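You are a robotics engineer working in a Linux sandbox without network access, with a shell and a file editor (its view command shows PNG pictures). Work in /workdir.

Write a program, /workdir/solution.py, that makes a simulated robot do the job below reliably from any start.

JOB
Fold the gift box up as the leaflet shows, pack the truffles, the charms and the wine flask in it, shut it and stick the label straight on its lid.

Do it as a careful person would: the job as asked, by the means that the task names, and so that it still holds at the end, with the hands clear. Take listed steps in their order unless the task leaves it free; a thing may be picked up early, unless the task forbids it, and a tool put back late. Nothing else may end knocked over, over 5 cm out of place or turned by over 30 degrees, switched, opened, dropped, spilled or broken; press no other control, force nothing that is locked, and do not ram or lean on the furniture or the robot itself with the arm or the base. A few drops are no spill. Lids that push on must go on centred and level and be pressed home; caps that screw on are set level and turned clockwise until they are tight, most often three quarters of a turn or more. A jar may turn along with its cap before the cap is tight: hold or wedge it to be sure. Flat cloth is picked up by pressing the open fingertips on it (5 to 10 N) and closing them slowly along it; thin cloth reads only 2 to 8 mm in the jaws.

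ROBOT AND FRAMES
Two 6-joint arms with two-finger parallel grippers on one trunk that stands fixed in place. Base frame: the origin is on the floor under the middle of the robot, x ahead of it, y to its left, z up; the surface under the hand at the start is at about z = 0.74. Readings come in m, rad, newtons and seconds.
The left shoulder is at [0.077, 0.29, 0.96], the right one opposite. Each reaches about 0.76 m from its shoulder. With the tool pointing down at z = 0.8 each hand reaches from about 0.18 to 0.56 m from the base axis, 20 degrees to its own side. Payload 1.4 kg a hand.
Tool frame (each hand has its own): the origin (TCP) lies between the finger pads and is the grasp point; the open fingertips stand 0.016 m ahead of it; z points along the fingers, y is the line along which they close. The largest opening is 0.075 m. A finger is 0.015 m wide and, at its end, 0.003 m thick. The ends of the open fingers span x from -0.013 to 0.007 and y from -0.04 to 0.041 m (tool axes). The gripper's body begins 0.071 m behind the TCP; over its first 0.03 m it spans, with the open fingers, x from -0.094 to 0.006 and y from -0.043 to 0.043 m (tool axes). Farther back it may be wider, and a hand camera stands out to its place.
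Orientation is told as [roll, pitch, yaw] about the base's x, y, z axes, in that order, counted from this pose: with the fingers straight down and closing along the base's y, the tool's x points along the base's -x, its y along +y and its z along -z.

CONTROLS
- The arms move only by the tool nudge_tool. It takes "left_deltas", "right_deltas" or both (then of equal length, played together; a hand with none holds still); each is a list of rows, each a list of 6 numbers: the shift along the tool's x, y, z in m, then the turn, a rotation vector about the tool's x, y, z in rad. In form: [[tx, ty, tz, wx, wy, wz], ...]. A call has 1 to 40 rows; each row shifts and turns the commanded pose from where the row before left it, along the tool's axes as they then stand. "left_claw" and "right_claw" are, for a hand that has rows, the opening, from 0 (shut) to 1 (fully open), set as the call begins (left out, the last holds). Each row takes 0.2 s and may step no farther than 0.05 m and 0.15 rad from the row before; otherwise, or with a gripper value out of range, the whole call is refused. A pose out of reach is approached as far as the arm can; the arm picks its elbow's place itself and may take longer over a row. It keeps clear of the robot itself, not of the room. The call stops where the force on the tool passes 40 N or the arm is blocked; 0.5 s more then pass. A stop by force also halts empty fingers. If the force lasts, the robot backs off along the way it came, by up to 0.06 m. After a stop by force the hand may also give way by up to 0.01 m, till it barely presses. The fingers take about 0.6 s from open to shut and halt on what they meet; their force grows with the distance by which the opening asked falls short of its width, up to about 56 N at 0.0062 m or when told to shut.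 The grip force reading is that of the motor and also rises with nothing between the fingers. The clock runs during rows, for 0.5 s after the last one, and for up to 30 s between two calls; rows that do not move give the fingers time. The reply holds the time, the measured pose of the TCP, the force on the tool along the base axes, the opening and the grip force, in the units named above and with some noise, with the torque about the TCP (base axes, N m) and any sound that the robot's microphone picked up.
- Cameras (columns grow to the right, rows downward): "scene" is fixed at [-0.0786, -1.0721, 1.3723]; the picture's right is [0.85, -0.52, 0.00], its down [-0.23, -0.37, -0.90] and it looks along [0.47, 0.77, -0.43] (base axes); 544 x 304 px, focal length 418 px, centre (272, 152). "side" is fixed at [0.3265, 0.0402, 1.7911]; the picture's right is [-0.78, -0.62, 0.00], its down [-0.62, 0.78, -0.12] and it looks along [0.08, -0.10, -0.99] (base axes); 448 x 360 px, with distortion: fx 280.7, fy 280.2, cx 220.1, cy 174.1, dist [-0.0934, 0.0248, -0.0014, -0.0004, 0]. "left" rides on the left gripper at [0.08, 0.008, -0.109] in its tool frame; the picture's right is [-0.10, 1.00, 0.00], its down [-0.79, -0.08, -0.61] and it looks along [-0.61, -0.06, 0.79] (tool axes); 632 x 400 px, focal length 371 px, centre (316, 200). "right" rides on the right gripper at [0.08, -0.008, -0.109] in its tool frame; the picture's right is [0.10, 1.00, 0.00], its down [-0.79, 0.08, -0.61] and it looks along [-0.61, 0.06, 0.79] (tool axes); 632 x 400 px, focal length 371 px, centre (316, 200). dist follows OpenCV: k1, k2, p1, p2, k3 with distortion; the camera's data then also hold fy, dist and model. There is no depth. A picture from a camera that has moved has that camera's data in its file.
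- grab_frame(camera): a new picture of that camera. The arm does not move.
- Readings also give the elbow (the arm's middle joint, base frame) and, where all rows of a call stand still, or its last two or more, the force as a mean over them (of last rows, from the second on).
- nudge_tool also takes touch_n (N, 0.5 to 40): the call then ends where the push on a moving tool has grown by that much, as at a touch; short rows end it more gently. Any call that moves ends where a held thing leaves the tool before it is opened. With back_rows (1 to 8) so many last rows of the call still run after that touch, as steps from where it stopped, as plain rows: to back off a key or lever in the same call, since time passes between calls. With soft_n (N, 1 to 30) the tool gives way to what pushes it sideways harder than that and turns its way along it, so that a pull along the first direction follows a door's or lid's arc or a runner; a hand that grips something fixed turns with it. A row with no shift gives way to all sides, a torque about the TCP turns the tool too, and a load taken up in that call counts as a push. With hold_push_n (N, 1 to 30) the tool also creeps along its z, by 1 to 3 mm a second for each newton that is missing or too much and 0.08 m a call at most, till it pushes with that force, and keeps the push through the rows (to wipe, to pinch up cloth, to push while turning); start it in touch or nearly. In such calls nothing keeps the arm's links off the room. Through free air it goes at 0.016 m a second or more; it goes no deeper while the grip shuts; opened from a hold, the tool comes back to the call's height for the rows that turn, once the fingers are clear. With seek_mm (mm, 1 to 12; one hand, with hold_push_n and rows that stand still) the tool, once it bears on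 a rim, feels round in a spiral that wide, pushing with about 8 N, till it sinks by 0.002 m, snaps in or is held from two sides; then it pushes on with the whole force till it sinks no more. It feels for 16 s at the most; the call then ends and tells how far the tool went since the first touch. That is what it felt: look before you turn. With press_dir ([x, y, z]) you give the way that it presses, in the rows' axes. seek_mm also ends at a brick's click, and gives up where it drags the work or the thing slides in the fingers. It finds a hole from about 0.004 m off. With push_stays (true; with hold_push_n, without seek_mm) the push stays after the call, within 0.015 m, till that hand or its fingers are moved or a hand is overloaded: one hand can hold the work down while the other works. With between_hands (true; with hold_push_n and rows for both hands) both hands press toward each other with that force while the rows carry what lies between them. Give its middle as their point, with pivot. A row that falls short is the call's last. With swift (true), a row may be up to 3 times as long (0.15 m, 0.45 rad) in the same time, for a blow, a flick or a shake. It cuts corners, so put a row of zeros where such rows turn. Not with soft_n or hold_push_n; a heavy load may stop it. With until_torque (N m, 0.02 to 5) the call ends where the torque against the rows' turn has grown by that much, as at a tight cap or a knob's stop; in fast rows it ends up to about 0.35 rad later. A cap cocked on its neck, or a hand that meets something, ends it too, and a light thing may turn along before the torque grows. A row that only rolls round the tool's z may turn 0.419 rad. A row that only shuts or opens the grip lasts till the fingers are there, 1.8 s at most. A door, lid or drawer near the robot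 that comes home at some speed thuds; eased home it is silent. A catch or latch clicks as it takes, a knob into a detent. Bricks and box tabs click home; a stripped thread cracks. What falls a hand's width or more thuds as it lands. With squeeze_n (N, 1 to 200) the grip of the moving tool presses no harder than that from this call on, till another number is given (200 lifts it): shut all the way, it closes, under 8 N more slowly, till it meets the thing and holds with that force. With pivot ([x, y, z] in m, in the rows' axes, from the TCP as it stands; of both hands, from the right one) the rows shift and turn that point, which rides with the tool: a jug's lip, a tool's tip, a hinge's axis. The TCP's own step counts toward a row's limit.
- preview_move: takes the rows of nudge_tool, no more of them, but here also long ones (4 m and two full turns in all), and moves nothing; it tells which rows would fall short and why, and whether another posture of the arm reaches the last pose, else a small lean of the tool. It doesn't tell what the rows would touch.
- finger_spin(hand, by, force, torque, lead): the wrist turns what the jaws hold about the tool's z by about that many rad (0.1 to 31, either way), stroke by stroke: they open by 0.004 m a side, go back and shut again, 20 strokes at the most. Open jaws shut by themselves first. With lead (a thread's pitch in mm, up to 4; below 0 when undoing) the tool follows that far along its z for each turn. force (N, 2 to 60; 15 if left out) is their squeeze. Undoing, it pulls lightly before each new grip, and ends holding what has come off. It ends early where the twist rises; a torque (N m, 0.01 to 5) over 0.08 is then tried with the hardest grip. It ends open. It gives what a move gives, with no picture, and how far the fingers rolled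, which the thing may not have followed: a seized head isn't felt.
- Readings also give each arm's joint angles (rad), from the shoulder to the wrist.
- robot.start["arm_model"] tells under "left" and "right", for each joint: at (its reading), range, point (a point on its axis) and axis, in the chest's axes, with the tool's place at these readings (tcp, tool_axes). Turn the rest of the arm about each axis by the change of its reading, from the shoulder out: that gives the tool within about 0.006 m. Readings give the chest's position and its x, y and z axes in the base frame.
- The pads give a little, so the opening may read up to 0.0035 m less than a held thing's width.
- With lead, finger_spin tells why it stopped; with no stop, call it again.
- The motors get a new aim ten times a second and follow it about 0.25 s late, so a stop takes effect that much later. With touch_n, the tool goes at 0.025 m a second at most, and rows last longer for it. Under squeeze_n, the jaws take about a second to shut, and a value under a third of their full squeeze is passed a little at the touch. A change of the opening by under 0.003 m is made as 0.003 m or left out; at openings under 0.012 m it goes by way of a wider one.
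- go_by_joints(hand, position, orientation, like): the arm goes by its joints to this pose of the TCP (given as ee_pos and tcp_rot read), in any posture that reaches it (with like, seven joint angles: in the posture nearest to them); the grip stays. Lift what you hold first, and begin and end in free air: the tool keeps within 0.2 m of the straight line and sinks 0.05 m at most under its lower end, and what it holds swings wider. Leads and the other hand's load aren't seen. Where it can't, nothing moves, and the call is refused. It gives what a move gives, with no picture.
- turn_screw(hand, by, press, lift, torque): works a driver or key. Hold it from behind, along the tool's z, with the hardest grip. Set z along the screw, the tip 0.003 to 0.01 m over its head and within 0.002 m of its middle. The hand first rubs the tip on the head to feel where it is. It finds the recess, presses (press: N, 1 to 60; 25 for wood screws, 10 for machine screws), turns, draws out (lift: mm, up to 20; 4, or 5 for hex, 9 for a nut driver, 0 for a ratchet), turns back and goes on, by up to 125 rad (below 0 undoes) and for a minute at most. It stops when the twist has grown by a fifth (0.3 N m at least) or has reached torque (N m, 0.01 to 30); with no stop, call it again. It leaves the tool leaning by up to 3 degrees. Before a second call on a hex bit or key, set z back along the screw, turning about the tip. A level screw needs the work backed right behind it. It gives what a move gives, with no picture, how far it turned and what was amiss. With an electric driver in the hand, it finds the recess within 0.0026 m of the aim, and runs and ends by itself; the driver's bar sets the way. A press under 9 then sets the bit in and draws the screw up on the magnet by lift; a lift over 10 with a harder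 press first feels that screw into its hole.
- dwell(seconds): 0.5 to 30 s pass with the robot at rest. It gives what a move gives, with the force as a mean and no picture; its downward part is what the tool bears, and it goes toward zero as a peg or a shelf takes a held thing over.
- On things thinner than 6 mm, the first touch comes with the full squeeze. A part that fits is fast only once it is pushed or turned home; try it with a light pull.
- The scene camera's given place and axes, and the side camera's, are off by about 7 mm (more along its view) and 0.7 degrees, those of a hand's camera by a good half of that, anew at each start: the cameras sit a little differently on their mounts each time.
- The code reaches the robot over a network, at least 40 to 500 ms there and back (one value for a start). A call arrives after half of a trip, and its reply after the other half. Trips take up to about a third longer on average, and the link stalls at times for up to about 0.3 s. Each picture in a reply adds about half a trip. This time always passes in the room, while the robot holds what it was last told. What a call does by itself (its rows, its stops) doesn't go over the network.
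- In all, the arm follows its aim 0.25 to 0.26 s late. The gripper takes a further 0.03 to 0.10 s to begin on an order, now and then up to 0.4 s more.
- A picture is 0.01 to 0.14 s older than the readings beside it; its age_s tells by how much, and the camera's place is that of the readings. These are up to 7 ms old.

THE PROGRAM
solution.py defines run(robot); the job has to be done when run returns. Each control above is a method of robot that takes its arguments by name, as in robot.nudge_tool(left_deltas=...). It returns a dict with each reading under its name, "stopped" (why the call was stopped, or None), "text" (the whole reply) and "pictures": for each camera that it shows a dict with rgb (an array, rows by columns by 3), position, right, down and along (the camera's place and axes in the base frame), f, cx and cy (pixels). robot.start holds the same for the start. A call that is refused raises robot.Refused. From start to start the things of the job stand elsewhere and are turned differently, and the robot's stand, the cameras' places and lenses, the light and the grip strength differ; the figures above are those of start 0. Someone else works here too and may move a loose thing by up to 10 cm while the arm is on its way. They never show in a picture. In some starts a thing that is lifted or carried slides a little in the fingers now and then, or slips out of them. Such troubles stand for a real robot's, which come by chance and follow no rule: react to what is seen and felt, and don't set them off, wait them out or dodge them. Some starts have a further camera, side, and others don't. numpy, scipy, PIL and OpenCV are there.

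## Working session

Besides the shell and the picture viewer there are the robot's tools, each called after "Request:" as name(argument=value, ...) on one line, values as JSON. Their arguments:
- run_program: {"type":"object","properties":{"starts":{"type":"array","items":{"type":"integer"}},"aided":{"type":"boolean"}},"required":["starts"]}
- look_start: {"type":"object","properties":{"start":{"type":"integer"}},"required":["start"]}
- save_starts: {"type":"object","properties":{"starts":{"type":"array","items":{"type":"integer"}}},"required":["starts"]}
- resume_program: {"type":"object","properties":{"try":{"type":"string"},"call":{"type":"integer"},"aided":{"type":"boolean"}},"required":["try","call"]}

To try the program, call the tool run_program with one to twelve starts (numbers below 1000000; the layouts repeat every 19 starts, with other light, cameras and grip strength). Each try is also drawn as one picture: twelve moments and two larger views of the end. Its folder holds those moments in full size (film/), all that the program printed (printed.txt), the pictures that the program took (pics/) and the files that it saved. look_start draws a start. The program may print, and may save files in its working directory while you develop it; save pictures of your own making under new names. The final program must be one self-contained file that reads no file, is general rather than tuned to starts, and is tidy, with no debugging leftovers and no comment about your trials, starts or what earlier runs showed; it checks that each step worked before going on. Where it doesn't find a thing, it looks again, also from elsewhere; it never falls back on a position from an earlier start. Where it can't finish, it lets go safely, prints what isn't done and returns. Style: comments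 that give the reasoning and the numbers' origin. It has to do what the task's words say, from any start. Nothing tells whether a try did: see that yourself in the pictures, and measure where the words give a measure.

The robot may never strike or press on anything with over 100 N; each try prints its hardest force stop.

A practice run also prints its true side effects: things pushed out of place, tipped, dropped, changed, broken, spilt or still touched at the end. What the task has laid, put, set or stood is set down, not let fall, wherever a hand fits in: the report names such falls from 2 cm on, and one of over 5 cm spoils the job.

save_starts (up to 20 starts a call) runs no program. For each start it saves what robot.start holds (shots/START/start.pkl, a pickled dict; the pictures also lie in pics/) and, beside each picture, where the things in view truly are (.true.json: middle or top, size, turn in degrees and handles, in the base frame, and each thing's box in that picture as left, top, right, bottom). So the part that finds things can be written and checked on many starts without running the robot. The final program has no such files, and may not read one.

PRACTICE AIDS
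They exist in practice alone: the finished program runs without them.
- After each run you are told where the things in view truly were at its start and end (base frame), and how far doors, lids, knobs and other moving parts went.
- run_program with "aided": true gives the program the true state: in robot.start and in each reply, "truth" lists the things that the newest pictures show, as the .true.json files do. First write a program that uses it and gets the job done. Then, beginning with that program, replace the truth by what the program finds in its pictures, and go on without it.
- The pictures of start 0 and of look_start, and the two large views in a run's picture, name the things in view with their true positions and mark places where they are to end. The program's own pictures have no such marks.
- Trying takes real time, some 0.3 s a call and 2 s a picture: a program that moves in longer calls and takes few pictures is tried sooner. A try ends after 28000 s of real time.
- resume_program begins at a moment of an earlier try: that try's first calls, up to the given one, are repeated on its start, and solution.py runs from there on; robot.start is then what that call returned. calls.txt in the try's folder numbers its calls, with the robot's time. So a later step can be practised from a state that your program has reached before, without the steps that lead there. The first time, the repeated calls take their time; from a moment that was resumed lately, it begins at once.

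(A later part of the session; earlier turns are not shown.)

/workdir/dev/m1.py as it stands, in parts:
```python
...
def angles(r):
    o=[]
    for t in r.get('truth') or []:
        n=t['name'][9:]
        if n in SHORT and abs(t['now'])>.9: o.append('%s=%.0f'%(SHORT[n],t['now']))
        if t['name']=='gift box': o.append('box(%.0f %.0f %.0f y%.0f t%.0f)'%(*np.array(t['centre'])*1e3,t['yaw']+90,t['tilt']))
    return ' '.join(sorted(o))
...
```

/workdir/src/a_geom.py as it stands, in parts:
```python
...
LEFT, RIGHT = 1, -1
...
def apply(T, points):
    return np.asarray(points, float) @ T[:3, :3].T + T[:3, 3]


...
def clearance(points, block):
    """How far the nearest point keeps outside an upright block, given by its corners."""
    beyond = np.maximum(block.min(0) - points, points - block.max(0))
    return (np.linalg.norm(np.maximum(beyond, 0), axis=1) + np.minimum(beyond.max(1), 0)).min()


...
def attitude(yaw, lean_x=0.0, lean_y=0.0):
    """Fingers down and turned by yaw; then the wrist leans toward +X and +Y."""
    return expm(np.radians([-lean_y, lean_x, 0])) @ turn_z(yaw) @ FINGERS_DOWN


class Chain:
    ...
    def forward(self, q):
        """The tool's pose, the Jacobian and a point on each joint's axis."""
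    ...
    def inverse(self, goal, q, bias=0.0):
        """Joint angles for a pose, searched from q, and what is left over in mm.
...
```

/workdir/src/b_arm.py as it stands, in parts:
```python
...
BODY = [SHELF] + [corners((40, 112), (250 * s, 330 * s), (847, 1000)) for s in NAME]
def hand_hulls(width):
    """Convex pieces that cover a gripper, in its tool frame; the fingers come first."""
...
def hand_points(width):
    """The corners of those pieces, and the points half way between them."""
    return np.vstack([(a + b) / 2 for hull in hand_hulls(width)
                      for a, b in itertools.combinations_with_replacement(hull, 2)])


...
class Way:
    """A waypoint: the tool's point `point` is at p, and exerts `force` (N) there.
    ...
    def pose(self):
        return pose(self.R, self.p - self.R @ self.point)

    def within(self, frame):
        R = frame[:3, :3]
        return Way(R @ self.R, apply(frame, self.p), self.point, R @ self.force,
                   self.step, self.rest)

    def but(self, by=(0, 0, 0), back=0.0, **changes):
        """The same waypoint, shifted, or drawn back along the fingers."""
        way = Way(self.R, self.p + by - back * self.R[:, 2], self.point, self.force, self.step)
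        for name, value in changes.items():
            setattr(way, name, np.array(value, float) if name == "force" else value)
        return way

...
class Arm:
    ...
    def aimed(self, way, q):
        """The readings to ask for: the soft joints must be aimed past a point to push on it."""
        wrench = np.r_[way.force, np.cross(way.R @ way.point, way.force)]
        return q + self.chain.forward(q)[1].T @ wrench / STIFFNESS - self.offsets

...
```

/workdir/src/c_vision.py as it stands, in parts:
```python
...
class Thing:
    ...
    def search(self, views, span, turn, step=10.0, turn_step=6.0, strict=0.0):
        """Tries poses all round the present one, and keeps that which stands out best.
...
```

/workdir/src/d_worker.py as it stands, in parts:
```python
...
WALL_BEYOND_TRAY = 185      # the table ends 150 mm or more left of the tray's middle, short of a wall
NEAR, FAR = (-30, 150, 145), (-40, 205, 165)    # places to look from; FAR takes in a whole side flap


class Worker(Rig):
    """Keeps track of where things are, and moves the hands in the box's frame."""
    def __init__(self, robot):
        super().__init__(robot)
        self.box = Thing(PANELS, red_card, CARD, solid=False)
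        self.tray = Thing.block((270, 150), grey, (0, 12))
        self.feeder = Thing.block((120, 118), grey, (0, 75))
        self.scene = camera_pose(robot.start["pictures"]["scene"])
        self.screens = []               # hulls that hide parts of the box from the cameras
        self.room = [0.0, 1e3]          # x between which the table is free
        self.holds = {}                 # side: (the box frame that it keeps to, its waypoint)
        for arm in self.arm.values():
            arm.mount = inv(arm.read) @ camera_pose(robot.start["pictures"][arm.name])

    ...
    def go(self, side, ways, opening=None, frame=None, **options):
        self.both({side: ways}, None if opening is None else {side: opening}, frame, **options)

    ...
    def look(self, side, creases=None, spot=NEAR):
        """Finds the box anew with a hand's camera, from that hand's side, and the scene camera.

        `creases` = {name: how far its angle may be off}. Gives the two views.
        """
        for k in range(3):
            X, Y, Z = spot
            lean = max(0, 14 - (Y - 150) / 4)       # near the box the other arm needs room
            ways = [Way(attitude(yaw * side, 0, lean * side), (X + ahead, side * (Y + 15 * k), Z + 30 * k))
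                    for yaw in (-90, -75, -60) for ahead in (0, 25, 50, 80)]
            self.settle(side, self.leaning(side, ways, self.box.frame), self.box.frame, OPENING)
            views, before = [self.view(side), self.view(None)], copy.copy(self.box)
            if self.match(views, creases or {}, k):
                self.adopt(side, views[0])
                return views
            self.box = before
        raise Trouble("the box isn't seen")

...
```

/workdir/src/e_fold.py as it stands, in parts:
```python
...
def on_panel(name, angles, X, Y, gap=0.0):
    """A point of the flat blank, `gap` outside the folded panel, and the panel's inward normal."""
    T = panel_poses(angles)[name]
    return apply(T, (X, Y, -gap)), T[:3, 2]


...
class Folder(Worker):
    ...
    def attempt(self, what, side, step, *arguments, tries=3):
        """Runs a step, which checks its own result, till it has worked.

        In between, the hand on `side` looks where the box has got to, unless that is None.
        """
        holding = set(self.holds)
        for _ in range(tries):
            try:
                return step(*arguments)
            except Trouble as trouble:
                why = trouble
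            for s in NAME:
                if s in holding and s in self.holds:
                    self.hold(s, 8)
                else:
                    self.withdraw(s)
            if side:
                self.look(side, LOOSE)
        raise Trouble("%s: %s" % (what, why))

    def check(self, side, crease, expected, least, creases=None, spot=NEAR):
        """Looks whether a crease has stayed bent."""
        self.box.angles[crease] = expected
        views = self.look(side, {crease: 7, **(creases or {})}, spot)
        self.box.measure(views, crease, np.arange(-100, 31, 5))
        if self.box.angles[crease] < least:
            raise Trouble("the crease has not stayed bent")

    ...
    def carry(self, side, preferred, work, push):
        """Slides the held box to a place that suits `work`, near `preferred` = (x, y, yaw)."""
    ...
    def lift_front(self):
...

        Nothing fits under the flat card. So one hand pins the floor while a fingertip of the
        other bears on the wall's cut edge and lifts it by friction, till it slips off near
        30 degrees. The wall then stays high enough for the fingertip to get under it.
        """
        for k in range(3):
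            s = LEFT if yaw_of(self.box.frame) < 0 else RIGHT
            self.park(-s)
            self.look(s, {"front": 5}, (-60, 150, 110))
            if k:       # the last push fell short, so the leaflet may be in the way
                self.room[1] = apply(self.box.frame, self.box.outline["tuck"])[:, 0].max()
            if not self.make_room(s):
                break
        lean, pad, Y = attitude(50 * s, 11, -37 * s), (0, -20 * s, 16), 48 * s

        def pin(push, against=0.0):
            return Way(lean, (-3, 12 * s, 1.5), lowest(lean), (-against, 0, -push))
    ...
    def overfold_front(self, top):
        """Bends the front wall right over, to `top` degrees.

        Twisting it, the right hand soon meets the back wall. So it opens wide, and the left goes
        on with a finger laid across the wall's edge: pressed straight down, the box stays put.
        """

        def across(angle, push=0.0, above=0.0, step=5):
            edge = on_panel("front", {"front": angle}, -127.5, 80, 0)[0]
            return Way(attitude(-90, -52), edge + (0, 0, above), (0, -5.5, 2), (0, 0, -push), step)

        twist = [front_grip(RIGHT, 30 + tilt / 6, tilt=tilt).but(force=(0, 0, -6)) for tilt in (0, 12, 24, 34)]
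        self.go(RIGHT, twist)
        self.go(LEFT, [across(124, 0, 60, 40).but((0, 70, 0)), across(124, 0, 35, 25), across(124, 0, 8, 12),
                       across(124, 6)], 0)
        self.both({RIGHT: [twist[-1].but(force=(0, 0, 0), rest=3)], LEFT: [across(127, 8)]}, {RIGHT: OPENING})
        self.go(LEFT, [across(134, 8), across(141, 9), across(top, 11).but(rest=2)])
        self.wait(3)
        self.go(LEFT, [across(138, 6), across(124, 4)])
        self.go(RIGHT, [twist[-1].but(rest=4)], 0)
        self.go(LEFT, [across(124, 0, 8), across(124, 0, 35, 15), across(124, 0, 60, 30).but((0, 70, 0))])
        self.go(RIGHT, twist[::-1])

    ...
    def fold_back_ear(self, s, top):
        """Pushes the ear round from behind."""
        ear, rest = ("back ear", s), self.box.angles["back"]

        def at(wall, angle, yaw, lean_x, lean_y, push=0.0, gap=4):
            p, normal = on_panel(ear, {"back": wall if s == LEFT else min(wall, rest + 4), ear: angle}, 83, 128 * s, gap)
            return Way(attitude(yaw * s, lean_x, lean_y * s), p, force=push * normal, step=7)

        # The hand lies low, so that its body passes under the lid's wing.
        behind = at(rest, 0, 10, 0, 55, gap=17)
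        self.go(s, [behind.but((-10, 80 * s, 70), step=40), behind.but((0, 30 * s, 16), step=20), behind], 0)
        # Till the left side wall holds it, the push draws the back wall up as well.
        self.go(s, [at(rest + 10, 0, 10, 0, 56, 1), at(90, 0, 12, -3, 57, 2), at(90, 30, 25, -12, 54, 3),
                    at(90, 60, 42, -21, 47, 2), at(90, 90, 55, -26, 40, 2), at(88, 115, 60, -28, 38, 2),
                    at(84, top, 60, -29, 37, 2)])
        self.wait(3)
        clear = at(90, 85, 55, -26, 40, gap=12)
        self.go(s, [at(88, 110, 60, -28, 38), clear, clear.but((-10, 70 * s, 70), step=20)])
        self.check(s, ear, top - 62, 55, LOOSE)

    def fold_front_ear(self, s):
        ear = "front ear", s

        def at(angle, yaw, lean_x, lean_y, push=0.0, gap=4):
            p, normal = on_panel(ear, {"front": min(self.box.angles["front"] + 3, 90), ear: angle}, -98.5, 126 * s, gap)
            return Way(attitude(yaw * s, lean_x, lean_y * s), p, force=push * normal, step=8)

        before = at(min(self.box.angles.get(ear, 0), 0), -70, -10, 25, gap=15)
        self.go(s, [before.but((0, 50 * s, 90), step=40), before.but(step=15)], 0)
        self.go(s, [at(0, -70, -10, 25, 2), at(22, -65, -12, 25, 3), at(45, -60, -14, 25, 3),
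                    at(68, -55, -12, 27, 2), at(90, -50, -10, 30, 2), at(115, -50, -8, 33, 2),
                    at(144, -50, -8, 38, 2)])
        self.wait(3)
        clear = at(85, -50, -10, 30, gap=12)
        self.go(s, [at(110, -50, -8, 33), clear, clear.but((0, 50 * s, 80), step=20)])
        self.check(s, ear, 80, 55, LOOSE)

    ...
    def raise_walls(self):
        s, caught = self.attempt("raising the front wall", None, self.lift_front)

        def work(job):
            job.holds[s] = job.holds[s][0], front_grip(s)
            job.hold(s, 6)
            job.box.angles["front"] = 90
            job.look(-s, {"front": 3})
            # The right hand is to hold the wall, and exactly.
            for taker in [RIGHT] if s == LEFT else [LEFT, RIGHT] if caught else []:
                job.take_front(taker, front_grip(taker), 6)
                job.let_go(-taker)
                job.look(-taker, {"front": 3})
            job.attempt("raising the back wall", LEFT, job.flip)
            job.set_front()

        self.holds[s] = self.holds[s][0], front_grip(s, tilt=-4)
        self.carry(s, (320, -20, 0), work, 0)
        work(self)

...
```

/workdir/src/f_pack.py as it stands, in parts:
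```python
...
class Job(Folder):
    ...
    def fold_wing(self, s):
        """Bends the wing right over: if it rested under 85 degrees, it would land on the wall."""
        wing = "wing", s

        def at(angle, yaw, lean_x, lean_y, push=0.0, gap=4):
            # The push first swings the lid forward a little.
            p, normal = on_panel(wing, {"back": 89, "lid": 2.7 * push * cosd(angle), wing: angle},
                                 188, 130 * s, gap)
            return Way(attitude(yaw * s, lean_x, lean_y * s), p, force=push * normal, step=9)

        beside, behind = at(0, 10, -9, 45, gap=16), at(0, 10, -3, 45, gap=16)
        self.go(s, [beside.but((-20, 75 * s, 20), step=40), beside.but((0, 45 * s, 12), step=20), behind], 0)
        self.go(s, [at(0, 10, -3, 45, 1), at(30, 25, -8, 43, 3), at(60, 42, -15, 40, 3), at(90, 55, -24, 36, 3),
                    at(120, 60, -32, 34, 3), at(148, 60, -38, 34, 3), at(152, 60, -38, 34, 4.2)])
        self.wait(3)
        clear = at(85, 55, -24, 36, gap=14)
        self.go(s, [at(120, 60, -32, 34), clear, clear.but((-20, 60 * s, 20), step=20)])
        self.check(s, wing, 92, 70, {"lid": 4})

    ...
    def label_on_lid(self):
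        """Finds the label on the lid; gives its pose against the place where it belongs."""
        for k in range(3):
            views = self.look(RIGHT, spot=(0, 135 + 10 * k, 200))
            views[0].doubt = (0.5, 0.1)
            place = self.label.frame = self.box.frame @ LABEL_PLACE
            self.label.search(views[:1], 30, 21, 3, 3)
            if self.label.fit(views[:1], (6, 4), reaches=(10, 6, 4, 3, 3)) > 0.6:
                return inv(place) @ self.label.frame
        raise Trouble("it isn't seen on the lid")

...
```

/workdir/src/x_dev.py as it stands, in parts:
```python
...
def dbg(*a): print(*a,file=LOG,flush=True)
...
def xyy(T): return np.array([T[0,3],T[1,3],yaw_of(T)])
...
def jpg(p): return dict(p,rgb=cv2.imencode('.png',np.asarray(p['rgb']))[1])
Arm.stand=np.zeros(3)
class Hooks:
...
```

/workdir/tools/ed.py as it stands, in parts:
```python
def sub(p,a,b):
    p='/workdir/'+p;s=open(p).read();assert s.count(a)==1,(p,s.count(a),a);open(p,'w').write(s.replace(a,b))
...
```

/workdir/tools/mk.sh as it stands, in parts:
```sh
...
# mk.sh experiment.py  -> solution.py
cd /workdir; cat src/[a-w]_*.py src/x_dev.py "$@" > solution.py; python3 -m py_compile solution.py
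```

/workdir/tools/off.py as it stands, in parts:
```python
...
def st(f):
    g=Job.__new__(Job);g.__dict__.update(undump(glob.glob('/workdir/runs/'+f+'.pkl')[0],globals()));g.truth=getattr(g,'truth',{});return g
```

```bash
cd /workdir && cut -c1-220 runs/121_start160/dbg.txt | tail -32; cat src/b_arm.py
```

```text
60 cal t box e(6.0 8.0 y0.9) [-2.1  0.5 -0.3  0.6 -1.3 -2.7] [ 1.0 -1.3  1.1 -4.1 -1.8  1.6]
76 survey  tray e(-2.8 16.0 y1.0) eeder e(30.6 7.8 y2.9)
SAVED s1 call 33 t=76
    look R v20 q0.97  e(6.3 8.4 y0.8)  sh [-0.8 -0.5  0.2]
82 c37 make_room R |  box(369 -36 y31 t0)
    look L v22 q0.98  e(6.1 8.9 y0.6)  sh [ 1.6  2.5 -0.1]
114 c33 lift_front  | F~71 box(371 -36 y31 t0)
124 c56 carry R   | F=85 box(304 -32 y4 t1)
    look L v24 q0.99  e(7.6 9.1 y0.7)  sh [ 1.3  0.0 -0.8]
    look L v26 q0.99  e(7.5 9.4 y1.3)  sh [ 0.9  2.7 -1.6]
166 c61 flip  | B~66 F~90 box(306 -36 y1 t0)
   !! left hand : row 5 (row 5: the arm would meet the robot's body; short by 0.006 m and 0.017 rad)
   !! left hand : row 1 (row 1: the arm would meet the robot's body; short by 0.015 m and 0.052 rad)
   !! left hand : row 1 (row 1: the arm would meet the robot's body; short by 0.015 m and 0.052 rad)
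177 c76 overfold_front  TROUBLE a pose is out of reach | B=54 F=140 lfe=-11 rfe=-11 box(306 -40 y1 t0)
177 c76 set_front  TROUBLE a pose is out of reach | B=54 F=140 lfe=-11 rfe=-11 box(306 -40 y1 t0)
STOP raising the front and back walls a pose is out of reach


# ---------------------------------------------------------------- moving the arms

# The motors' gains in N mm/rad, from the lag of the readings under load. The joints are a
# quarter softer than that, for the links' own flex.
GAINS = 1e3 * np.array([300, 330, 400, 17, 14, 10.0])
STIFFNESS = 0.75 * GAINS
FLEX = 0.13         # mm a newton by which the links bend, unknown to the motors

# The robot keeps its hands off the shelf that the arms stand on, and off their feet.
SHELF = corners((-160, 160), (-420, 420), (812, 847))
BODY = [SHELF] + [corners((40, 112), (250 * s, 330 * s), (847, 1000)) for s in NAME]


def hand_hulls(width):
    """Convex pieces that cover a gripper, in its tool frame; the fingers come first."""
    # Sections of a finger: z, x of its sloping side, thickness.
    sections = ((16, -6, 3), (0, -19, 6), (-21, -37, 17), (-41, -63, 25), (-55, -92, 26))
    fingers = [np.array([(x, g * (width / 2 + y), z) for z, slope, thick in sections[k:k + 2]
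                         for x, y in ((slope, 0), (slope, 0.7 * thick), (6, 0), (6, thick))], float)
               for g in (-1, 1) for k in range(len(sections) - 1)]
    return fingers + [corners((-95, 5), (-55, 55), (-57, -101)),        # racks and body
                      corners((-76, -12), (-32, 32), (-100, -230)),     # wrist motors
                      corners((-20, 103), (-28, 28), (-87, -132))]      # camera on its arm


@functools.cache
def hand_points(width):
    """The corners of those pieces, and the points half way between them."""
    return np.vstack([(a + b) / 2 for hull in hand_hulls(width)
                      for a, b in itertools.combinations_with_replacement(hull, 2)])


class Trouble(Exception):
    """A step did not go as it should."""


class Way:
    """A waypoint: the tool's point `point` is at p, and exerts `force` (N) there.

    `step` is the travel per row of 0.2 s on the way to it, `rest` the rows spent there.
    """

    def __init__(self, R, p, point=TIP, force=(0, 0, 0), step=40.0, rest=0):
        self.R, self.p = R, np.array(p, float)
        self.point, self.force = np.array(point, float), np.array(force, float)
        self.step, self.rest = step, rest

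    def pose(self):
        return pose(self.R, self.p - self.R @ self.point)

    def within(self, frame):
        R = frame[:3, :3]
        return Way(R @ self.R, apply(frame, self.p), self.point, R @ self.force,
                   self.step, self.rest)

    def but(self, by=(0, 0, 0), back=0.0, **changes):
        """The same waypoint, shifted, or drawn back along the fingers."""
        way = Way(self.R, self.p + by - back * self.R[:, 2], self.point, self.force, self.step)
        for name, value in changes.items():
            setattr(way, name, np.array(value, float) if name == "force" else value)
        return way

    def rows_from(self, last):
        travel = np.linalg.norm(self.p - apply(last.pose(), self.point))
        turn = np.linalg.norm(logm(last.R.T @ self.R))
        load = np.linalg.norm(self.force - last.force)
        return max(1, int(np.ceil(max(travel / self.step, turn / 0.125, load / 8) - 1e-6)))

    def blend(self, last, t):
        start = apply(last.pose(), self.point)
        return Way(last.R @ expm(t * logm(last.R.T @ self.R)), start + t * (self.p - start),
                   self.point, last.force + t * (self.force - last.force))


class Arm:
    """One arm: what it was told, what it reads and where it truly is."""

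    def __init__(self, side, reply):
        self.side, self.name = side, NAME[side]
        chest = pose(np.array(reply["chest axes"]).T, 1e3 * np.array(reply["chest position"]))
        self.chain = Chain(reply["arm_model"][self.name], chest)
        self.set_errors(np.zeros(6), np.zeros(3))
        self.shift = np.zeros(3)        # what is left over near the present work
        self.mount = None               # the hand camera's pose in the tool frame
        self.update(reply)
        self.rebase(self.read)

    def update(self, reply):
        R = Rotation.from_euler("xyz", reply[self.name + "_tcp_rot"]).as_matrix()
        self.read = pose(R @ FINGERS_DOWN, 1e3 * np.array(reply[self.name + "_ee_pos"]))
        self.q = np.array(reply[self.name + "_joint angles"])[Chain.JOINTS]
        self.width = 1e3 * reply[self.name + "_width"]
        self.felt = np.array(reply[self.name + "_force"])
        self.moment = 1e3 * np.array(reply[self.name + "_moment"])

    def rebase(self, told):
        """Plans on from where the tool is; the robot counts its next rows from `told`."""
        self.told, self.q_told = told, self.q + self.offsets
        T = self.true()
        self.way = Way(T[:3, :3], apply(T, TIP))

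    def set_errors(self, offsets, at_start):
        """Takes the true joint angles less the readings, and the tool's error in its first posture.

        What the offsets don't explain of that is put down to where the whole arm stands.
        """
        self.offsets = np.radians(offsets)
        self.stand = at_start - (self.chain.forward(self.chain.at + self.offsets)[0] - self.chain.tool)[:3, 3]

    def calibrated(self, q, read):
        """The tool's pose at these readings."""
        T = pose(None, self.stand) @ self.chain.forward(q + self.offsets)[0]
        return T @ inv(self.chain.forward(q)[0]) @ read

    def true(self):
        return pose(None, self.shift) @ self.calibrated(self.q, self.read)

    def motors_aim(self):
        """Where the robot aims the tool, to judge by the motors' torque."""
        if np.linalg.norm(self.felt) < 3:       # that much is friction
            return self.read
        T, jacobian, _ = self.chain.forward(self.q)
        q = self.q - jacobian.T @ np.r_[self.felt, self.moment] / GAINS
        return self.chain.forward(q)[0] @ inv(T) @ self.read

    def correct(self, by):
        """The tool has been found to lie `by` from where it was thought to be."""
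        self.shift = self.shift + by
        self.way = self.way.but(by)

    def astray(self, limit=8):
        return np.linalg.norm(apply(self.true(), self.way.point) - self.way.p) > limit

    def aimed(self, way, q):
        """The readings to ask for: the soft joints must be aimed past a point to push on it."""
        wrench = np.r_[way.force, np.cross(way.R @ way.point, way.force)]
        return q + self.chain.forward(q)[1].T @ wrench / STIFFNESS - self.offsets

    def command(self, way):
        bias = self.aimed(way, self.q_told) - self.q_told
        self.q_told, _ = self.chain.inverse(pose(None, -self.stand - self.shift) @ way.pose(), self.q_told, bias)
        return self.chain.forward(self.aimed(way, self.q_told))[0]

    def shortfall(self, ways, frame, margin=4.0, width=OPENING):
        """By about how many mm the waypoints are out of reach, or too near the robot's body.

        `margin` is the degrees that each joint is to have to spare.
        """
        q, (low, high), worst = self.chain.at, self.chain.range.T, 0.0
        for way in ways:
            way = way.within(frame)
            q, miss = self.chain.inverse(pose(None, -self.stand) @ way.pose(), q)
            both = np.array([q, self.aimed(way, q)])
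            spare = np.degrees(np.minimum(both - low, high - both).min())
            hand = apply(self.chain.forward(both[1])[0], hand_points(width))
            near = min(clearance(hand, block) for block in BODY)
            worst = max(worst, miss - 0.5 + 3 * max(margin - spare, 0), 8 - near)
        return worst

    def reaches(self, ways, frame, margin=4.0):
        return self.shortfall(ways, frame, margin) <= 0


class Rig:
    """Plays lists of waypoints on one arm or both."""

    def __init__(self, robot):
        self.robot = robot
        self.arm = {s: Arm(s, robot.start) for s in NAME}
        self.clicks = 0

    def call(self, tool, **arguments):
        reply = getattr(self.robot, tool)(**arguments)
        for arm in self.arm.values():
            arm.update(reply)
        for line in reply["text"].splitlines():
            self.clicks += line.count("click") if line.startswith("heard") else 0
        return reply

    def play(self, paths, opening=None, **options):
        """Moves through paths = {side: [Way, ...]}, given in the base frame.

        Two paths run in step, waypoint by waypoint. `opening` = {side: mm} is set first.
        Gives why the move ended early, or None.
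        """
        poses = {s: [] for s in paths}
        for k in range(max(map(len, paths.values()))):
            ways = {s: path[min(k, len(path) - 1)] for s, path in paths.items()}
            n = max(way.rows_from(self.arm[s].way) for s, way in ways.items())
            rest = max(path[k].rest for path in paths.values() if k < len(path))
            for s, way in ways.items():
                arm = self.arm[s]
                poses[s] += [arm.command(way.blend(arm.way, (i + 1) / n)) for i in range(n)]
                poses[s] += [poses[s][-1]] * rest
                arm.way = way
        for s, width in (opening or {}).items():
            options[NAME[s] + "_claw"] = float(np.clip(width / OPENING, 0, 1))
        return self._send(poses, options)

    def _send(self, poses, options):
        """Sends the poses in calls of at most 40 rows, and takes up a call that has ended early."""
        restarts, why, fell_short = 0, None, {}
        while any(poses.values()) and restarts < 10:
            poses = self._split({s: [self.arm[s].told] + p for s, p in poses.items()})
            rows = {s: self._rows([self.arm[s].told] + p[:40]) for s, p in poses.items()}
            reply = self.call("nudge_tool", **{NAME[s] + "_deltas": rows[s] for s in rows}, **options)
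            why, text = reply["stopped"], reply["text"]
            fell_short = dict(re.findall(r"(left|right) hand out of reach[^:]*: row (\d+)", text))
            sent = min([40, *map(int, fell_short.values())])
            for s, p in poses.items():
                arm = self.arm[s]
                arm.told = arm.read if why else arm.motors_aim() if arm.name in fell_short else p[:sent][-1]
            if why:
                sent, restarts = self._rows_done(text, rows), restarts + 3
                if sent is None:
                    break
            elif fell_short:
                restarts += 1
                if sent < len(p):       # the arm may get past that row farther on
                    sent = min(sent + restarts, len(p) - 1)
            poses = {s: p[sent:] for s, p in poses.items()}
        if not (why or any(self.arm[s].astray() for s in poses if NAME[s] in fell_short)):
            return None
        for s in poses:
            self.arm[s].rebase(self.arm[s].told)
        return why or "a pose is out of reach"

    def _rows_done(self, text, rows):
        """How many rows ran before a stop, if it was a harmless one.

        Card that gives in the jaws is reported as lost, and the jolt of shutting jaws as a push
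        on a hand that stands still. The steps check their own grips.
        """
        stop = re.search(r"stopped in row (\d+) \((left|right)", text)
        if not stop:
            return None
        s = LEFT if stop[2] == "left" else RIGHT
        if s not in rows:       # the stop has taken the push off the holding hand
            aim, self.arm[s].told = self.arm[s].told, self.arm[s].read
            self._send({s: [aim]}, {})
        elif "held thing left" not in text and np.abs(rows[s])[:, :3].sum() > 0.002:
            return None
        return int(stop[1]) - 1

    @staticmethod
    def _split(poses):
        """The poses after the first, with more put in where a step is too long for a row."""
        out = {s: [] for s in poses}
        for k in range(1, len(next(iter(poses.values())))):
            steps = {s: inv(p[k - 1]) @ p[k] for s, p in poses.items()}
            n = max(1 + int(max(np.linalg.norm(d[:3, 3]) / 49,
                                np.linalg.norm(logm(d[:3, :3])) / 0.148))
                    for d in steps.values())
            for s, d in steps.items():
                out[s] += [poses[s][k - 1] @ pose(expm(logm(d[:3, :3]) * t), d[:3, 3] * t)
                           for t in np.arange(1, n + 1) / n]
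        return out

    @staticmethod
    def _rows(poses):
        steps = [inv(a) @ b for a, b in zip(poses, poses[1:])]
        return [[*map(float, d[:3, 3] / 1e3), *map(float, logm(d[:3, :3]))] for d in steps]
```

```bash
cd /workdir && for d in runs/11[0-9]_start* runs/121_start*; do awk -v d=${d#runs/} '/would meet|out of reach|short by/{m=$0; n++} /^[0-9]+ c[0-9]+/{ if(n){match(m,/(left|right) hand.*/); print d, $3, $4, n, substr(m,RSTART,110); n=0} }' $d/dbg.txt; done | cut -c1-190; grep -h 'overfold_front' runs/11[68]_start*/dbg.txt runs/121*/dbg.txt | grep -o 'box.*' | tr '\n' ' '; grep -h ' flip ' runs/11[68]_start*/dbg.txt runs/121*/dbg.txt | grep -c TROUBLE
```

```text
112_start103 overfold_front | 1 left hand out of reach, approached as far as the arm can: row 6 (row 6: the arm would meet the robot's body; s
112_start103 lock_wall R 1 right hand out of reach, approached as far as the arm can: row 6 (row 6: the arm would meet the other arm; sho
112_start103 carry L 1 left hand out of reach, approached as far as the arm can: row 3 (row 3: the arm would meet the robot's body; s
112_start103 carry L 1 left hand out of reach, approached as far as the arm can: row 4 (row 4: the arm would meet the robot's body; s
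112_start105 make_room L 1 left hand out of reach, approached as far as the arm can: row 10 (row 10: the arm would meet the robot's body;
112_start105 make_room L 2 left hand out of reach, approached as far as the arm can: row 10 (row 10: the arm would meet the robot's body;
112_start105 make_room L 2 left hand out of reach, approached as far as the arm can: row 10 (row 10: the arm would meet the robot's body;
116_start128 fold_wing R 6 right hand : row 1 (row 1: joint 4 at its end (1 is at the shoulder); short by 0.005 m and 0.052 rad)
116_start128 fold_wing R 6 right hand : row 1 (row 1: joint 4 at its end (1 is at the shoulder); short by 0.005 m and 0.052 rad)
116_start128 fold_wing R 7 right hand : row 2 (row 2: joint 4 at its end (1 is at the shoulder); short by 0.014 m and 0.14 rad)
121_start160 overfold_front TROUBLE 4 177 c76 overfold_front  TROUBLE a pose is out of reach | B=54 F=140 lfe=-11 rfe=-11 box(306 -40 y1 t0)
121_start160 set_front TROUBLE 1 177 c76 set_front  TROUBLE a pose is out of reach | B=54 F=140 lfe=-11 rfe=-11 box(306 -40 y1 t0)
box(336 -45 y1 t0) box(335 -21 y1 t1) box(334 -20 y-2 t3) box(343 -30 y0 t1) box(309 -12 y-3 t1) box(324 -60 y-1 t2) box(326 -20 y0 t0) box(338 -13 y-1 t1) box(328 -10 y0 t2) box(322 -14 y0 t1) box(327 -67 y-3 t2) box(345 -35 y-1 t2) box(342 -136 y5 t1) box(337 -33 y1 t1) box(335 -20 y0 t2) box(310 -136 y-1 t2) box(327 -55 y0 t2) box(334 -29 y2 t2) box(334 -27 y-2 t3) box(306 -40 y1 t0) box(306 -14 y-2 t2) 3
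```

```bash
cd /workdir && cat > /tmp/o1.py <<'E'
import sys,re;sys.path.insert(0,'/workdir/tools')
from off import *
for d in sorted(glob.glob('runs/11[68]_start*')+glob.glob('runs/121_start*')):
    L=[l for l in open(d+'/dbg.txt') if 'overfold_front' in l]
    if not L: continue
    c=re.search(r' c(\d+)',L[0])[1];g=st(d[5:]+'/c'+c);a=g.arm[1]
    edge = on_panel("front", {"front": 148}, -127.5, 80, 0)[0]
    w=Way(attitude(-90, -52), edge, (0, -5.5, 2), (0, 0, -11)).within(g.box.frame)
    q,miss=a.chain.inverse(pose(None,-a.stand-a.shift)@w.pose(),a.q);qa=a.aimed(w,q);T,_,J=a.chain.forward(qa)
    H=hand_hulls(0)
    print(d[9:],xyy(g.box.frame),'wrist',J[3],J[4],J[5],'clr',[round(clearance(apply(T,hand_points(0)),b)) for b in BODY[:2]],'T' if 'TROUBLE' in L[0] else '')
E
python3 /tmp/o1.py
```

```text
start115 [333.2 -50.2   0.1] wrist [203.1  22.6 946.9] [233.6 -36.6 895.9] [240.8  -5.8 853.4] clr [36, 155] 
start124 [330.4 -30.5  -1.4] wrist [195.5  49.8 949.5] [227.6  -9.3 899.3] [234.8  21.5 856.8] clr [31, 132] 
start125 [332.6 -13.7  -0.6] wrist [182.4  57.9 950.7] [214.5  -5.3 905.8] [223.9  22.2 861.5] clr [23, 128] 
start127 [328.5 -28.4   0.3] wrist [182.6  40.1 952.7] [213.0 -24.1 908.2] [224.4   4.3 864.9] clr [19, 138] 
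start128 [317.7  -3.9  -0.5] wrist [166.4  65.7 952.5] [195.4   1.9 906.2] [205.0  29.2 861.9] clr [15, 114] 
start129 [323.7 -64.7  -0.7] wrist [184.0   5.8 951.4] [210.1 -55.9 901.0] [220.5 -25.6 858.8] clr [16, 167] 
start130 [321.1 -20.0   0.4] wrist [182.9  50.3 952.0] [213.1 -11.0 903.3] [222.1  18.9 860.5] clr [19, 123] 
start132 [333.6 -15.9  -0.4] wrist [185.5  58.1 950.7] [218.4  -5.4 906.8] [228.0  21.8 862.4] clr [27, 133] 
start135 [329.4  -9.5   1.2] wrist [185.8  56.8 947.4] [216.9  -3.3 897.7] [225.6  27.9 855.8] clr [21, 120] 
start140 [321.5 -19.1  -0.6] wrist [173.4  50.6 953.6] [202.0 -12.1 905.8] [213.4  18.2 863.9] clr [17, 121] 
start142 [328.1 -63.0  -1.7] wrist [182.5  11.6 952.6] [209.1 -51.3 904.0] [219.9 -22.0 861.3] clr [20, 158] 
start146 [328.0 -29.9   0.2] wrist [175.6  40.5 962.1] [204.2 -23.8 916.5] [216.3   5.1 873.7] clr [22, 131] 
start150 [ 344.7 -141.6    5.6] wrist [205.9 -94.3 955.1] [ 226.8 -150.6  896.4] [ 238.1 -114.8  858.9] clr [32, 241] 
start152 [338.5 -37.8   0.2] wrist [197.8  36.7 948.9] [229.1 -23.1 899.2] [236.5   6.9 856.2] clr [32, 145] 
start155 [333.7 -25.3  -0.3] wrist [195.2  52.1 949.1] [227.8  -7.6 899.9] [234.7  22.2 856.7] clr [30, 134] 
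start156 [ 307.0 -149.1   -1.5] wrist [180.2 -78.7 950.0] [ 199.1 -138.3  894.0] [ 212.3 -104.9  855.1] clr [11, 226] 
start157 [328.3 -58.8  -0.2] wrist [191.5  10.6 947.8] [218.7 -49.3 895.6] [228.6 -16.8 854.9] clr [23, 154] 
start158 [336.4 -34.7   2.4] wrist [203.2  31.9 949.3] [232.6 -22.8 893.0] [238.0  11.3 852.8] clr [31, 133] 
start159 [322.7 -21.4  -0.9] wrist [186.2  45.0 956.0] [217.2 -17.9 910.0] [227.8  11.5 867.2] clr [28, 138] 
start160 [313.5 -26.6   2.3] wrist [162.8  28.0 953.6] [185.5 -32.3 899.9] [198.0   0.9 860.6] clr [12, 122] T
start166 [318.4 -10.1  -0.2] wrist [165.4  59.5 953.9] [193.4  -4.2 907.0] [203.4  23.6 863.1] clr [15, 115] 
```

```bash
cd /workdir && grep -n "PANELS" -A32 src/a_geom.py | sed -n 1,60p; grep -n "def attitude" -A12 src/a_geom.py
```

```text
175:PANELS = _make_panels()
176-CARD = (-0.2, 2.8)                      # heights of the flat card's two red faces
177-
178-
179:def panel_poses(angles, panels=PANELS):
180-    """For each panel, the motion from its flat place to its folded one."""
181-    poses = {}
182-    for name, (parent, point, axis, _) in panels.items():
183-        if parent is None:
184-            poses[name] = np.eye(4)
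185-            continue
186-        turn = angles.get(name, 0.0) * np.array([*axis, 0.0])
187-        poses[name] = poses[parent] @ about((*point, 1.0), turn)
188-    return poses
189-
190-
191-def lowest(R, width=0.0):
192-    """The corner of the fingertips (11 mm wide, 3 mm thick) that touches down first."""
193-    tips = corners((-6, 5.5), (-width / 2 - 2.5, width / 2 + 2.5), [16])
194-    heights = tips @ R[2]
195-    return tips[heights < heights.min() + 0.3].mean(0)
86:def attitude(yaw, lean_x=0.0, lean_y=0.0):
87-    """Fingers down and turned by yaw; then the wrist leans toward +X and +Y."""
88-    return expm(np.radians([-lean_y, lean_x, 0])) @ turn_z(yaw) @ FINGERS_DOWN
89-
90-
91-class Chain:
92-    """One arm's kinematics, from the model that the robot gives at the start."""
93-    JOINTS = [0, 1, 3, 4, 5, 6]         # the third of the seven readings is a dummy
94-
95-    def __init__(self, model, chest):
96-        self.at = np.array(model["at"])[self.JOINTS]
97-        self.range = np.array(model["range"])[self.JOINTS]
98-        self.points = apply(chest, 1e3 * np.array(model["point"])[self.JOINTS])
```

```bash
cd /workdir && sed -n 1,86p src/a_geom.py; sed -n 128,176p src/a_geom.py; cat tools/fake.py | head -70
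```

```text
import contextlib
import copy
import functools
import itertools
import re

import cv2
import numpy as np
from scipy.ndimage import map_coordinates, percentile_filter
from scipy.optimize import least_squares, minimize
from scipy.spatial.transform import Rotation

# Lengths are in mm and angles in degrees, unless a name says otherwise.
# The "box frame" has its origin under the middle of the box's floor, X toward
# the lid (away from the robot), Y to the left and Z up from the table.
LEFT, RIGHT = 1, -1
NAME = {LEFT: "left", RIGHT: "right"}
TABLE_Z = 740.0
FINGERS_DOWN = np.diag([-1.0, 1.0, -1.0])
TIP = np.array([0.0, 0.0, 16.0])        # end of the shut fingers, tool frame
OPENING = 75.0


# ---------------------------------------------------------------- rigid motions

def expm(rotvec):
    return cv2.Rodrigues(np.asarray(rotvec, float))[0]


def logm(R):
    return Rotation.from_matrix(R).as_rotvec()


def pose(R=None, p=(0, 0, 0)):
    T = np.eye(4)
    if R is not None:
        T[:3, :3] = R
    T[:3, 3] = p
    return T


def inv(T):
    return pose(T[:3, :3].T, -T[:3, :3].T @ T[:3, 3])


def apply(T, points):
    return np.asarray(points, float) @ T[:3, :3].T + T[:3, 3]


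def turn_z(angle):
    return expm([0, 0, np.radians(angle)])


def planar(x, y, yaw, z=TABLE_Z):
    return pose(turn_z(yaw), (x, y, z))


def yaw_of(T):
    return np.degrees(np.arctan2(T[1, 0], T[0, 0]))


def about(point, rotvec_deg):
    """A turn about an axis through `point`."""
    R = expm(np.radians(rotvec_deg))
    return pose(R, point - R @ np.asarray(point, float))


def corners(xs, ys, zs):
    return np.array(list(itertools.product(xs, ys, zs)), float)


def clearance(points, block):
    """How far the nearest point keeps outside an upright block, given by its corners."""
    beyond = np.maximum(block.min(0) - points, points - block.max(0))
    return (np.linalg.norm(np.maximum(beyond, 0), axis=1) + np.minimum(beyond.max(1), 0)).min()


def cosd(a):
    return np.cos(np.radians(a))


def sind(a):
    return np.sin(np.radians(a))


def attitude(yaw, lean_x=0.0, lean_y=0.0):
                q, J, e, least = trial, slopes * scale[:, None], error, error @ error
                damping = max(damping / 5, 10)
            else:
                damping *= 20
            # A joint that is driven against its stop is left out of the step.
            free = np.ones(6, bool)
            for _ in range(2):
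                step = np.linalg.solve((J * free).T @ (J * free) + damping * np.eye(6), (J * free).T @ e)
                free &= ~np.where(step > 0, q >= high, q <= low)
            if np.abs(step).max() < 5e-5:
                break
            trial = np.clip(q + step * min(1, 0.4 / np.abs(step).max()), low, high)
        return q, np.linalg.norm(e * (1, 1, 1, 4, 4, 4))


# ---------------------------------------------------------------- the box blank

def _both(half):
    return half + [(x, -y) for x, y in half[::-1]]


def _make_panels():
    """name: (parent, point on the crease, axis that folds it up, flat outline)."""
    panels = {
        "floor": (None, None, None, _both([(-56.5, 93.4), (56.5, 93.4)])),
        "front": ("floor", (-56.5, 0), (0, 1), _both([(-127.5, 90), (-56.5, 90)])),
        "back": ("floor", (56.5, 0), (0, -1), _both([(56.5, 90), (127.5, 90)])),
        "lid": ("back", (127.5, 0), (0, -1), _both([(127.5, 82), (237, 82)])),
        "tuck": ("lid", (237, 0), (0, -1),
                 _both([(237, 77), (278, 77), (289, 74), (297, 66), (300, 55)])),
    }
    ear = [(60, 90), (60, 140.8), (110, 140.8), (123.3, 117), (125.5, 90)]
    wing = [(129, 82), (131, 92), (135.5, 103), (142.7, 113.5), (152, 124), (163, 134),
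            (175.5, 143), (208, 143), (230, 82)]
    for s in (LEFT, RIGHT):
        for name, parent, y, outline in (
                ("front ear", "front", 90, [(-x, y) for x, y in ear]),
                ("back ear", "back", 90, ear),
                ("wing", "lid", 82, wing),
                ("outer", "floor", 93.4, [(-58.4, 93.4), (-58.4, 164.4), (58.4, 164.4), (58.4, 93.4)]),
                ("top", ("outer", s), 164.4, [(-54.6, 164.4), (-54.6, 171.2), (54.6, 171.2), (54.6, 164.4)]),
                ("inner", ("top", s), 171.2,
                 [(-54.6, 171.2), (-51, 239.5), (51, 239.5), (54.6, 171.2)])):
            panels[name, s] = (parent, (0, s * y), (s, 0), [(u, s * v) for u, v in outline])
    return panels


PANELS = _make_panels()
CARD = (-0.2, 2.8)                      # heights of the flat card's two red faces
"""kinematic stand-in for the robot: python3 tools/fake.py layout... ; runs solution.py's run()"""
import sys,os,pickle,json,glob,gc
sys.path.insert(0,'/workdir/tools');import chk
D_='/tmp/fake'+os.environ.get('FD','');os.makedirs(D_,exist_ok=True);os.chdir(D_);exec(open(os.environ.get('SOL','/workdir/solution.py')).read())
HP=[chk.handpts(10*i+5)[::5] for i in range(8)]
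XL=open(os.environ.get('SOL','/workdir/solution.py')).read().split('import pickle,sys')[0].count('\n')
class Fake:
    class Refused(Exception): pass
    def __init__(s,k):
        s.start=d=pickle.load(open(f'/workdir/shots/{k}/start.pkl','rb'));s._n=1;s.t=0;s.k=k
        s.T={t['name']:t for f in glob.glob(f'/workdir/shots/{k}/pics/*.true.json') for t in json.load(open(f))['things']};s.T.update({n:t for n,t in json.load(open('/workdir/v/layouts.json'))[str(k)].items() if n not in s.T});d['truth']=list(s.T.values())
        s.arm={h:Arm(h,d) for h in NAME};s.cmd={h:a.read for h,a in s.arm.items()};s.q={h:a.q for h,a in s.arm.items()};s.w={h:75. for h in NAME}
        s.X={h:inv(a.read)@camera_pose(d['pictures'][a.name]) for h,a in s.arm.items()};s.box=Thing(PANELS,red_card,CARD,False);s.box.frame=tframe(s.T['gift box']);s.make();s.row=lambda:None;s.off={h:np.random.RandomState(k+50+h*20).randn(6)*.028 for h in NAME}
    def make(s):
        s.things=[];s.text='';s.g=None;s.bad={};s.places=[]
        def add(t,f,c): t.frame=f;s.things.append((t,c))
        add(Thing.block((270,150),grey,(0,12)),tframe(s.T['truffles']),(150,150,150))
        L=tframe(s.T['label'],815);add(Thing.block((120,118),grey,(0,75)),L@inv(LABEL_ON_FEEDER),(130,130,130));add(Thing.block((80,70),white,(0,.2)),L,(240,240,240))
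        for (n,t),c in zip(make_goods().items(),((50,30,25),(30,140,150),(200,160,40))): add(t,tframe(s.T[n])@pose(turn_z(-90*(n=='wine flask'))),c)
    def audit(s):
        s.na=getattr(s,'na',0)+1
        if s.na%2: return
        g=s.g;C={h:chk.ctl(h,s.cmd[h]) for h in NAME};o=[]
        d=chk.ctld(C[1],C[-1])
        if d<0: o.append(('arms',d))
        for h in NAME:
            if s.miss[h]>1: o.append(('reach'+'LR'[h<0],-s.miss[h]))
            H=apply(s.cmd[h],hand_points(round(s.w[h])));d=min(clearance(H,b) for b in BODY)+(7 if g.__dict__.get('stage')=='lift_front' else -2)
            if d<0: o.append(('shelf'+'LR'[h<0],d))
            E=s.arm[h].chain.forward(s.q[h]+s.off[h])[0];H=apply(E,HP[int(s.w[h]//10)]);H[:,2]+=max(0,740-H[:,2].min())
            d=[546,495,578,570,449,458,454,530,532,486,578,523,532,468,657,458,660,410,615][s.k]+25-H[:,1].max()
            if d<0: o.append(('wall',d))
            for (t,_),n in zip(s.things[:2],('tray','feeder')):
                L=apply(inv(t.frame),H);d=99 if getattr(g,'stage','')=='x' else np.max(np.c_[np.abs(L[:,:2])-t.outline['body'].max(0)[:2],L[:,2]-t.heights[1]],axis=1).min()-2
                if d<0 and (n,getattr(g,'stage','')) not in(('tray','pack_item'),('feeder','peel_label')): o.append((n+'LR'[h<0],d))
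        s.flag(o)
    def flag(s,o):
        for n,d in o:
            k=(getattr(s.g,'stage',''),n)
            if d<s.bad.get(k,(0,))[0]:
                f=sys._getframe();ls=[]
                while f:
                    if f.f_code.co_filename=='<string>' and f.f_code.co_name not in('f','call','_send','<listcomp>','settle','grip','play','both','go','attempt','main','run') and f.f_lineno<XL: ls.append('%s:%d'%(f.f_code.co_name[:8],f.f_lineno))
                    f=f.f_back
                s.bad[k]=(d,'/'.join(ls[:1+(ls[0][:4] in('look','touc','hold','carr','take','aim:','park','let_'))]))
    def reply(s):
        s._n+=1;r=dict(stopped=None,text=s.text,time_s=s.t,truth=s.start['truth'])
        for h,n in NAME.items():
            T=s.arm[h].chain.forward(s.q[h])[0];r.update({n+'_tcp_rot':Rotation.from_matrix(T[:3,:3]@FINGERS_DOWN.T).as_euler('xyz'),n+'_ee_pos':T[:3,3]/1e3,n+'_joint angles':np.insert(s.q[h],2,0),n+'_moment':[0,0,0],n+'_width':s.w[h]/1e3,n+'_force':[0,0,8]})
        return r
    def nudge_tool(s,**k):
        H=[h for h in NAME if NAME[h]+'_deltas' in k];n=len(k[NAME[H[0]]+'_deltas']);assert 0<n<=40;json.dumps(k)
        for h in NAME:
            if NAME[h]+'_claw' in k: assert h in H;s.w[h]=75*k[NAME[h]+'_claw']
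        s.text='heard: click' if k.get('squeeze_n')==16 and len(k.get('left_deltas',k.get('right_deltas')))>5 else ''
        if k.get('squeeze_n')==30: s.w[1]=48
        s.miss={h:0 for h in NAME}
        for i in range(n):
            for h in H:
                r=np.array(k[NAME[h]+'_deltas'][i]);assert np.linalg.norm(r[:3])<=.05 and np.linalg.norm(r[3:])<=.15,r
                s.cmd[h]=s.cmd[h]@pose(expm(r[3:]),r[:3]*1e3);s.q[h],s.miss[h]=s.arm[h].chain.inverse(s.cmd[h],s.q[h])
            s.audit()
        s.t+=.2*n+.7;return s.reply()
    def dwell(s,seconds): s.t+=seconds;return s.reply()
    def preview_move(s,**k): return dict(text='ok')
    def grab_frame(s,camera):
        s._n+=1;p=dict(s.start['pictures'][camera]);T=camera_pose(p);hs=[]
        if camera!='scene':
            h=1 if camera=='left' else -1;E=s.arm[h].chain.forward(s.q[h]+s.off[h])[0];T=E@s.X[h];hs=[apply(E,u) for u in hand_hulls(s.w[h])[:-2]]
            p.update(right=T[:3,0],down=T[:3,1],along=T[:3,2],position=T[:3,3]/1e3)
```

```bash
cd /workdir && PYTHONPATH=tools python3 - <<'E'
from ed import *
sub('src/d_worker.py','''NEAR, FAR = (-30, 150, 145), (-40, 205, 165)    # places to look from; FAR takes in a whole side flap
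''','''# Places to look from, and the hand's yaw there. FAR takes in a whole side flap, and FACING
# shows a wing of the upright lid against the table.
NEAR, FAR, FACING = (-30, 150, 145, -90), (-40, 205, 165, -90), (-35, 150, 185, 0)
''')
sub('src/d_worker.py','''            X, Y, Z = spot
''','''            X, Y, Z, first = spot
''')
sub('src/d_worker.py','for yaw in (-90, -75, -60) for ahead','for yaw in np.linspace(first, -45, 4)[:3] for ahead')
sub('src/e_fold.py','(-60, 150, 110))','(-60, 150, 110, -90))')
sub('src/f_pack.py','spot=(0, 135 + 10 * k, 200))','spot=(0, 135 + 10 * k, 200, -90))')
sub('src/f_pack.py','self.check(s, wing, 92, 70, {"lid": 4})','self.check(s, wing, 92, 72, {"lid": 4}, FACING)')
sub('src/d_worker.py','''        self.holds = {}                 # side: (the box frame that it keeps to, its waypoint)
''','''        self.holds = {}                 # side: (the box frame that it keeps to, its waypoint)
        self.retries = 0                # how often the present step has failed
''')
sub('src/e_fold.py','''        for _ in range(tries):
            try:
                return step(*arguments)''','''        for k in range(tries):
            self.retries = k
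            try:
                return step(*arguments)''')
sub('src/f_pack.py','''        wing = "wing", s

''','''        wing, lever = ("wing", s), 46 - 7 * self.retries     # the finger may have slipped off its end

''')
sub('src/f_pack.py','''                                 188, 130 * s, gap)
            return Way(attitude(yaw * s, lean_x, lean_y * s), p, force=push * normal, step=9)''','''                                 188, (82 + lever) * s, gap)
            return Way(attitude(yaw * s, lean_x, lean_y * s), p, force=push * 48 / lever * normal, step=9)''')
sub('src/e_fold.py','''        ear, rest = ("back ear", s), self.box.angles["back"]
''','''        ear, rest = ("back ear", s), self.box.angles["back"]
        lever = 38 - 6 * self.retries       # the finger may have slipped off its end
''')
sub('src/e_fold.py','''            p, normal = on_panel(ear, {"back": wall if s == LEFT else min(wall, rest + 4), ear: angle}, 83, 128 * s, gap)
            return Way(attitude(yaw * s, lean_x, lean_y * s), p, force=push * normal, step=7)''','''            angles = {"back": wall if s == LEFT else min(wall, rest + 4), ear: angle}
            p, normal = on_panel(ear, angles, 83, (90 + lever) * s, gap)
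            return Way(attitude(yaw * s, lean_x, lean_y * s), p, force=push * 38 / lever * normal, step=7)''')
sub('src/e_fold.py','''        ear = "front ear", s

''','''        ear, lever = ("front ear", s), 36 - 6 * self.retries

''')
sub('src/e_fold.py','''            p, normal = on_panel(ear, {"front": min(self.box.angles["front"] + 3, 90), ear: angle}, -98.5, 126 * s, gap)
            return Way(attitude(yaw * s, lean_x, lean_y * s), p, force=push * normal, step=8)''','''            angles = {"front": min(self.box.angles["front"] + 3, 90), ear: angle}
            p, normal = on_panel(ear, angles, -98.5, (90 + lever) * s, gap)
            return Way(attitude(yaw * s, lean_x, lean_y * s), p, force=push * 36 / lever * normal, step=8)''')
sub('src/e_fold.py','self.carry(s, (320, -20, 0), work, 0)','self.carry(s, (333, -20, 0), work, 0)')
sub('src/e_fold.py','''        self.go(LEFT, [across(134, 8), across(141, 9), across(top, 11).but(rest=2)])
''','''        with contextlib.suppress(Trouble):      # the trunk may bar the wrist from the last bit
            self.go(LEFT, [across(134, 8), across(141, 9), across(top, 11).but(rest=2)])
''')
sub('src/x_dev.py','Arm.stand=np.zeros(3)','Arm.stand=np.zeros(3);Worker.retries=0')
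E
tools/mk.sh dev/j1.py; cat dev/j1.py tools/t.sh tools/fakeall.sh; grep SAVED runs/121_start155/dbg.txt; time python3 tools/fake.py 14 2>&1 | tail -20
```

```text
def run(robot):
    g=robot.g=Dev(robot);g.watch=();g.main()
#!/bin/sh
# troubles of a batch: tools/t.sh 116
for d in /workdir/runs/$1_*; do echo "== $(basename $d)"; grep -a "TROUBLE\|!!\|STOP\|nomatch\|moved\|inbox False\|onlid\|make_room" $d/dbg.txt | grep -av "!! heard: click, click$\|!! heard: click$" | sed 's/(the readings are.*//; s/the force on the tool passed its limit at//; s/|.*box(/| box(/' | cut -c1-${2:-150}; done
#!/bin/sh
cd /workdir; export OMP_NUM_THREADS=1 OPENBLAS_NUM_THREADS=1
(python3 tools/fake.py 0 1 2 3 4 5 6 7 8 > /tmp/f1.txt 2>&1 &  FD=2 python3 tools/fake.py 9 10 11 12 13 14 15 16 17 18 > /tmp/f2.txt 2>&1; wait); cat /tmp/f1.txt /tmp/f2.txt | cut -c1-260
SAVED s1 call 33 t=76
SAVED s2 call 109 t=231
SAVED s3 call 137 t=311
SAVED s4 call 175 t=386
SAVED s5 call 236 t=537
SAVED s6 call 301 t=659
Traceback (most recent call last):
  File "/workdir/tools/fake.py", line 114, in <module>
    for k in sys.argv[1:]: r=CUR[0]=Fake(int(k));run(r);print(k,'t=%.0f'%r.t,*r.places,getattr(r.g,'lab',''),'\n    ',' '.join('%s%d@%s'%(a[1],*b) for a,b in r.bad.items() if b[0]<=-1),flush=True)
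                                                 ~~~^^^
  File "<string>", line 2276, in run
  File "<string>", line 2268, in main
  File "<string>", line 2110, in prepare
  File "<string>", line 2247, in calibrate
AttributeError: 'Dev' object has no attribute 'worst'
real	0m1.220s
user	0m1.257s
sys	0m0.120s
```

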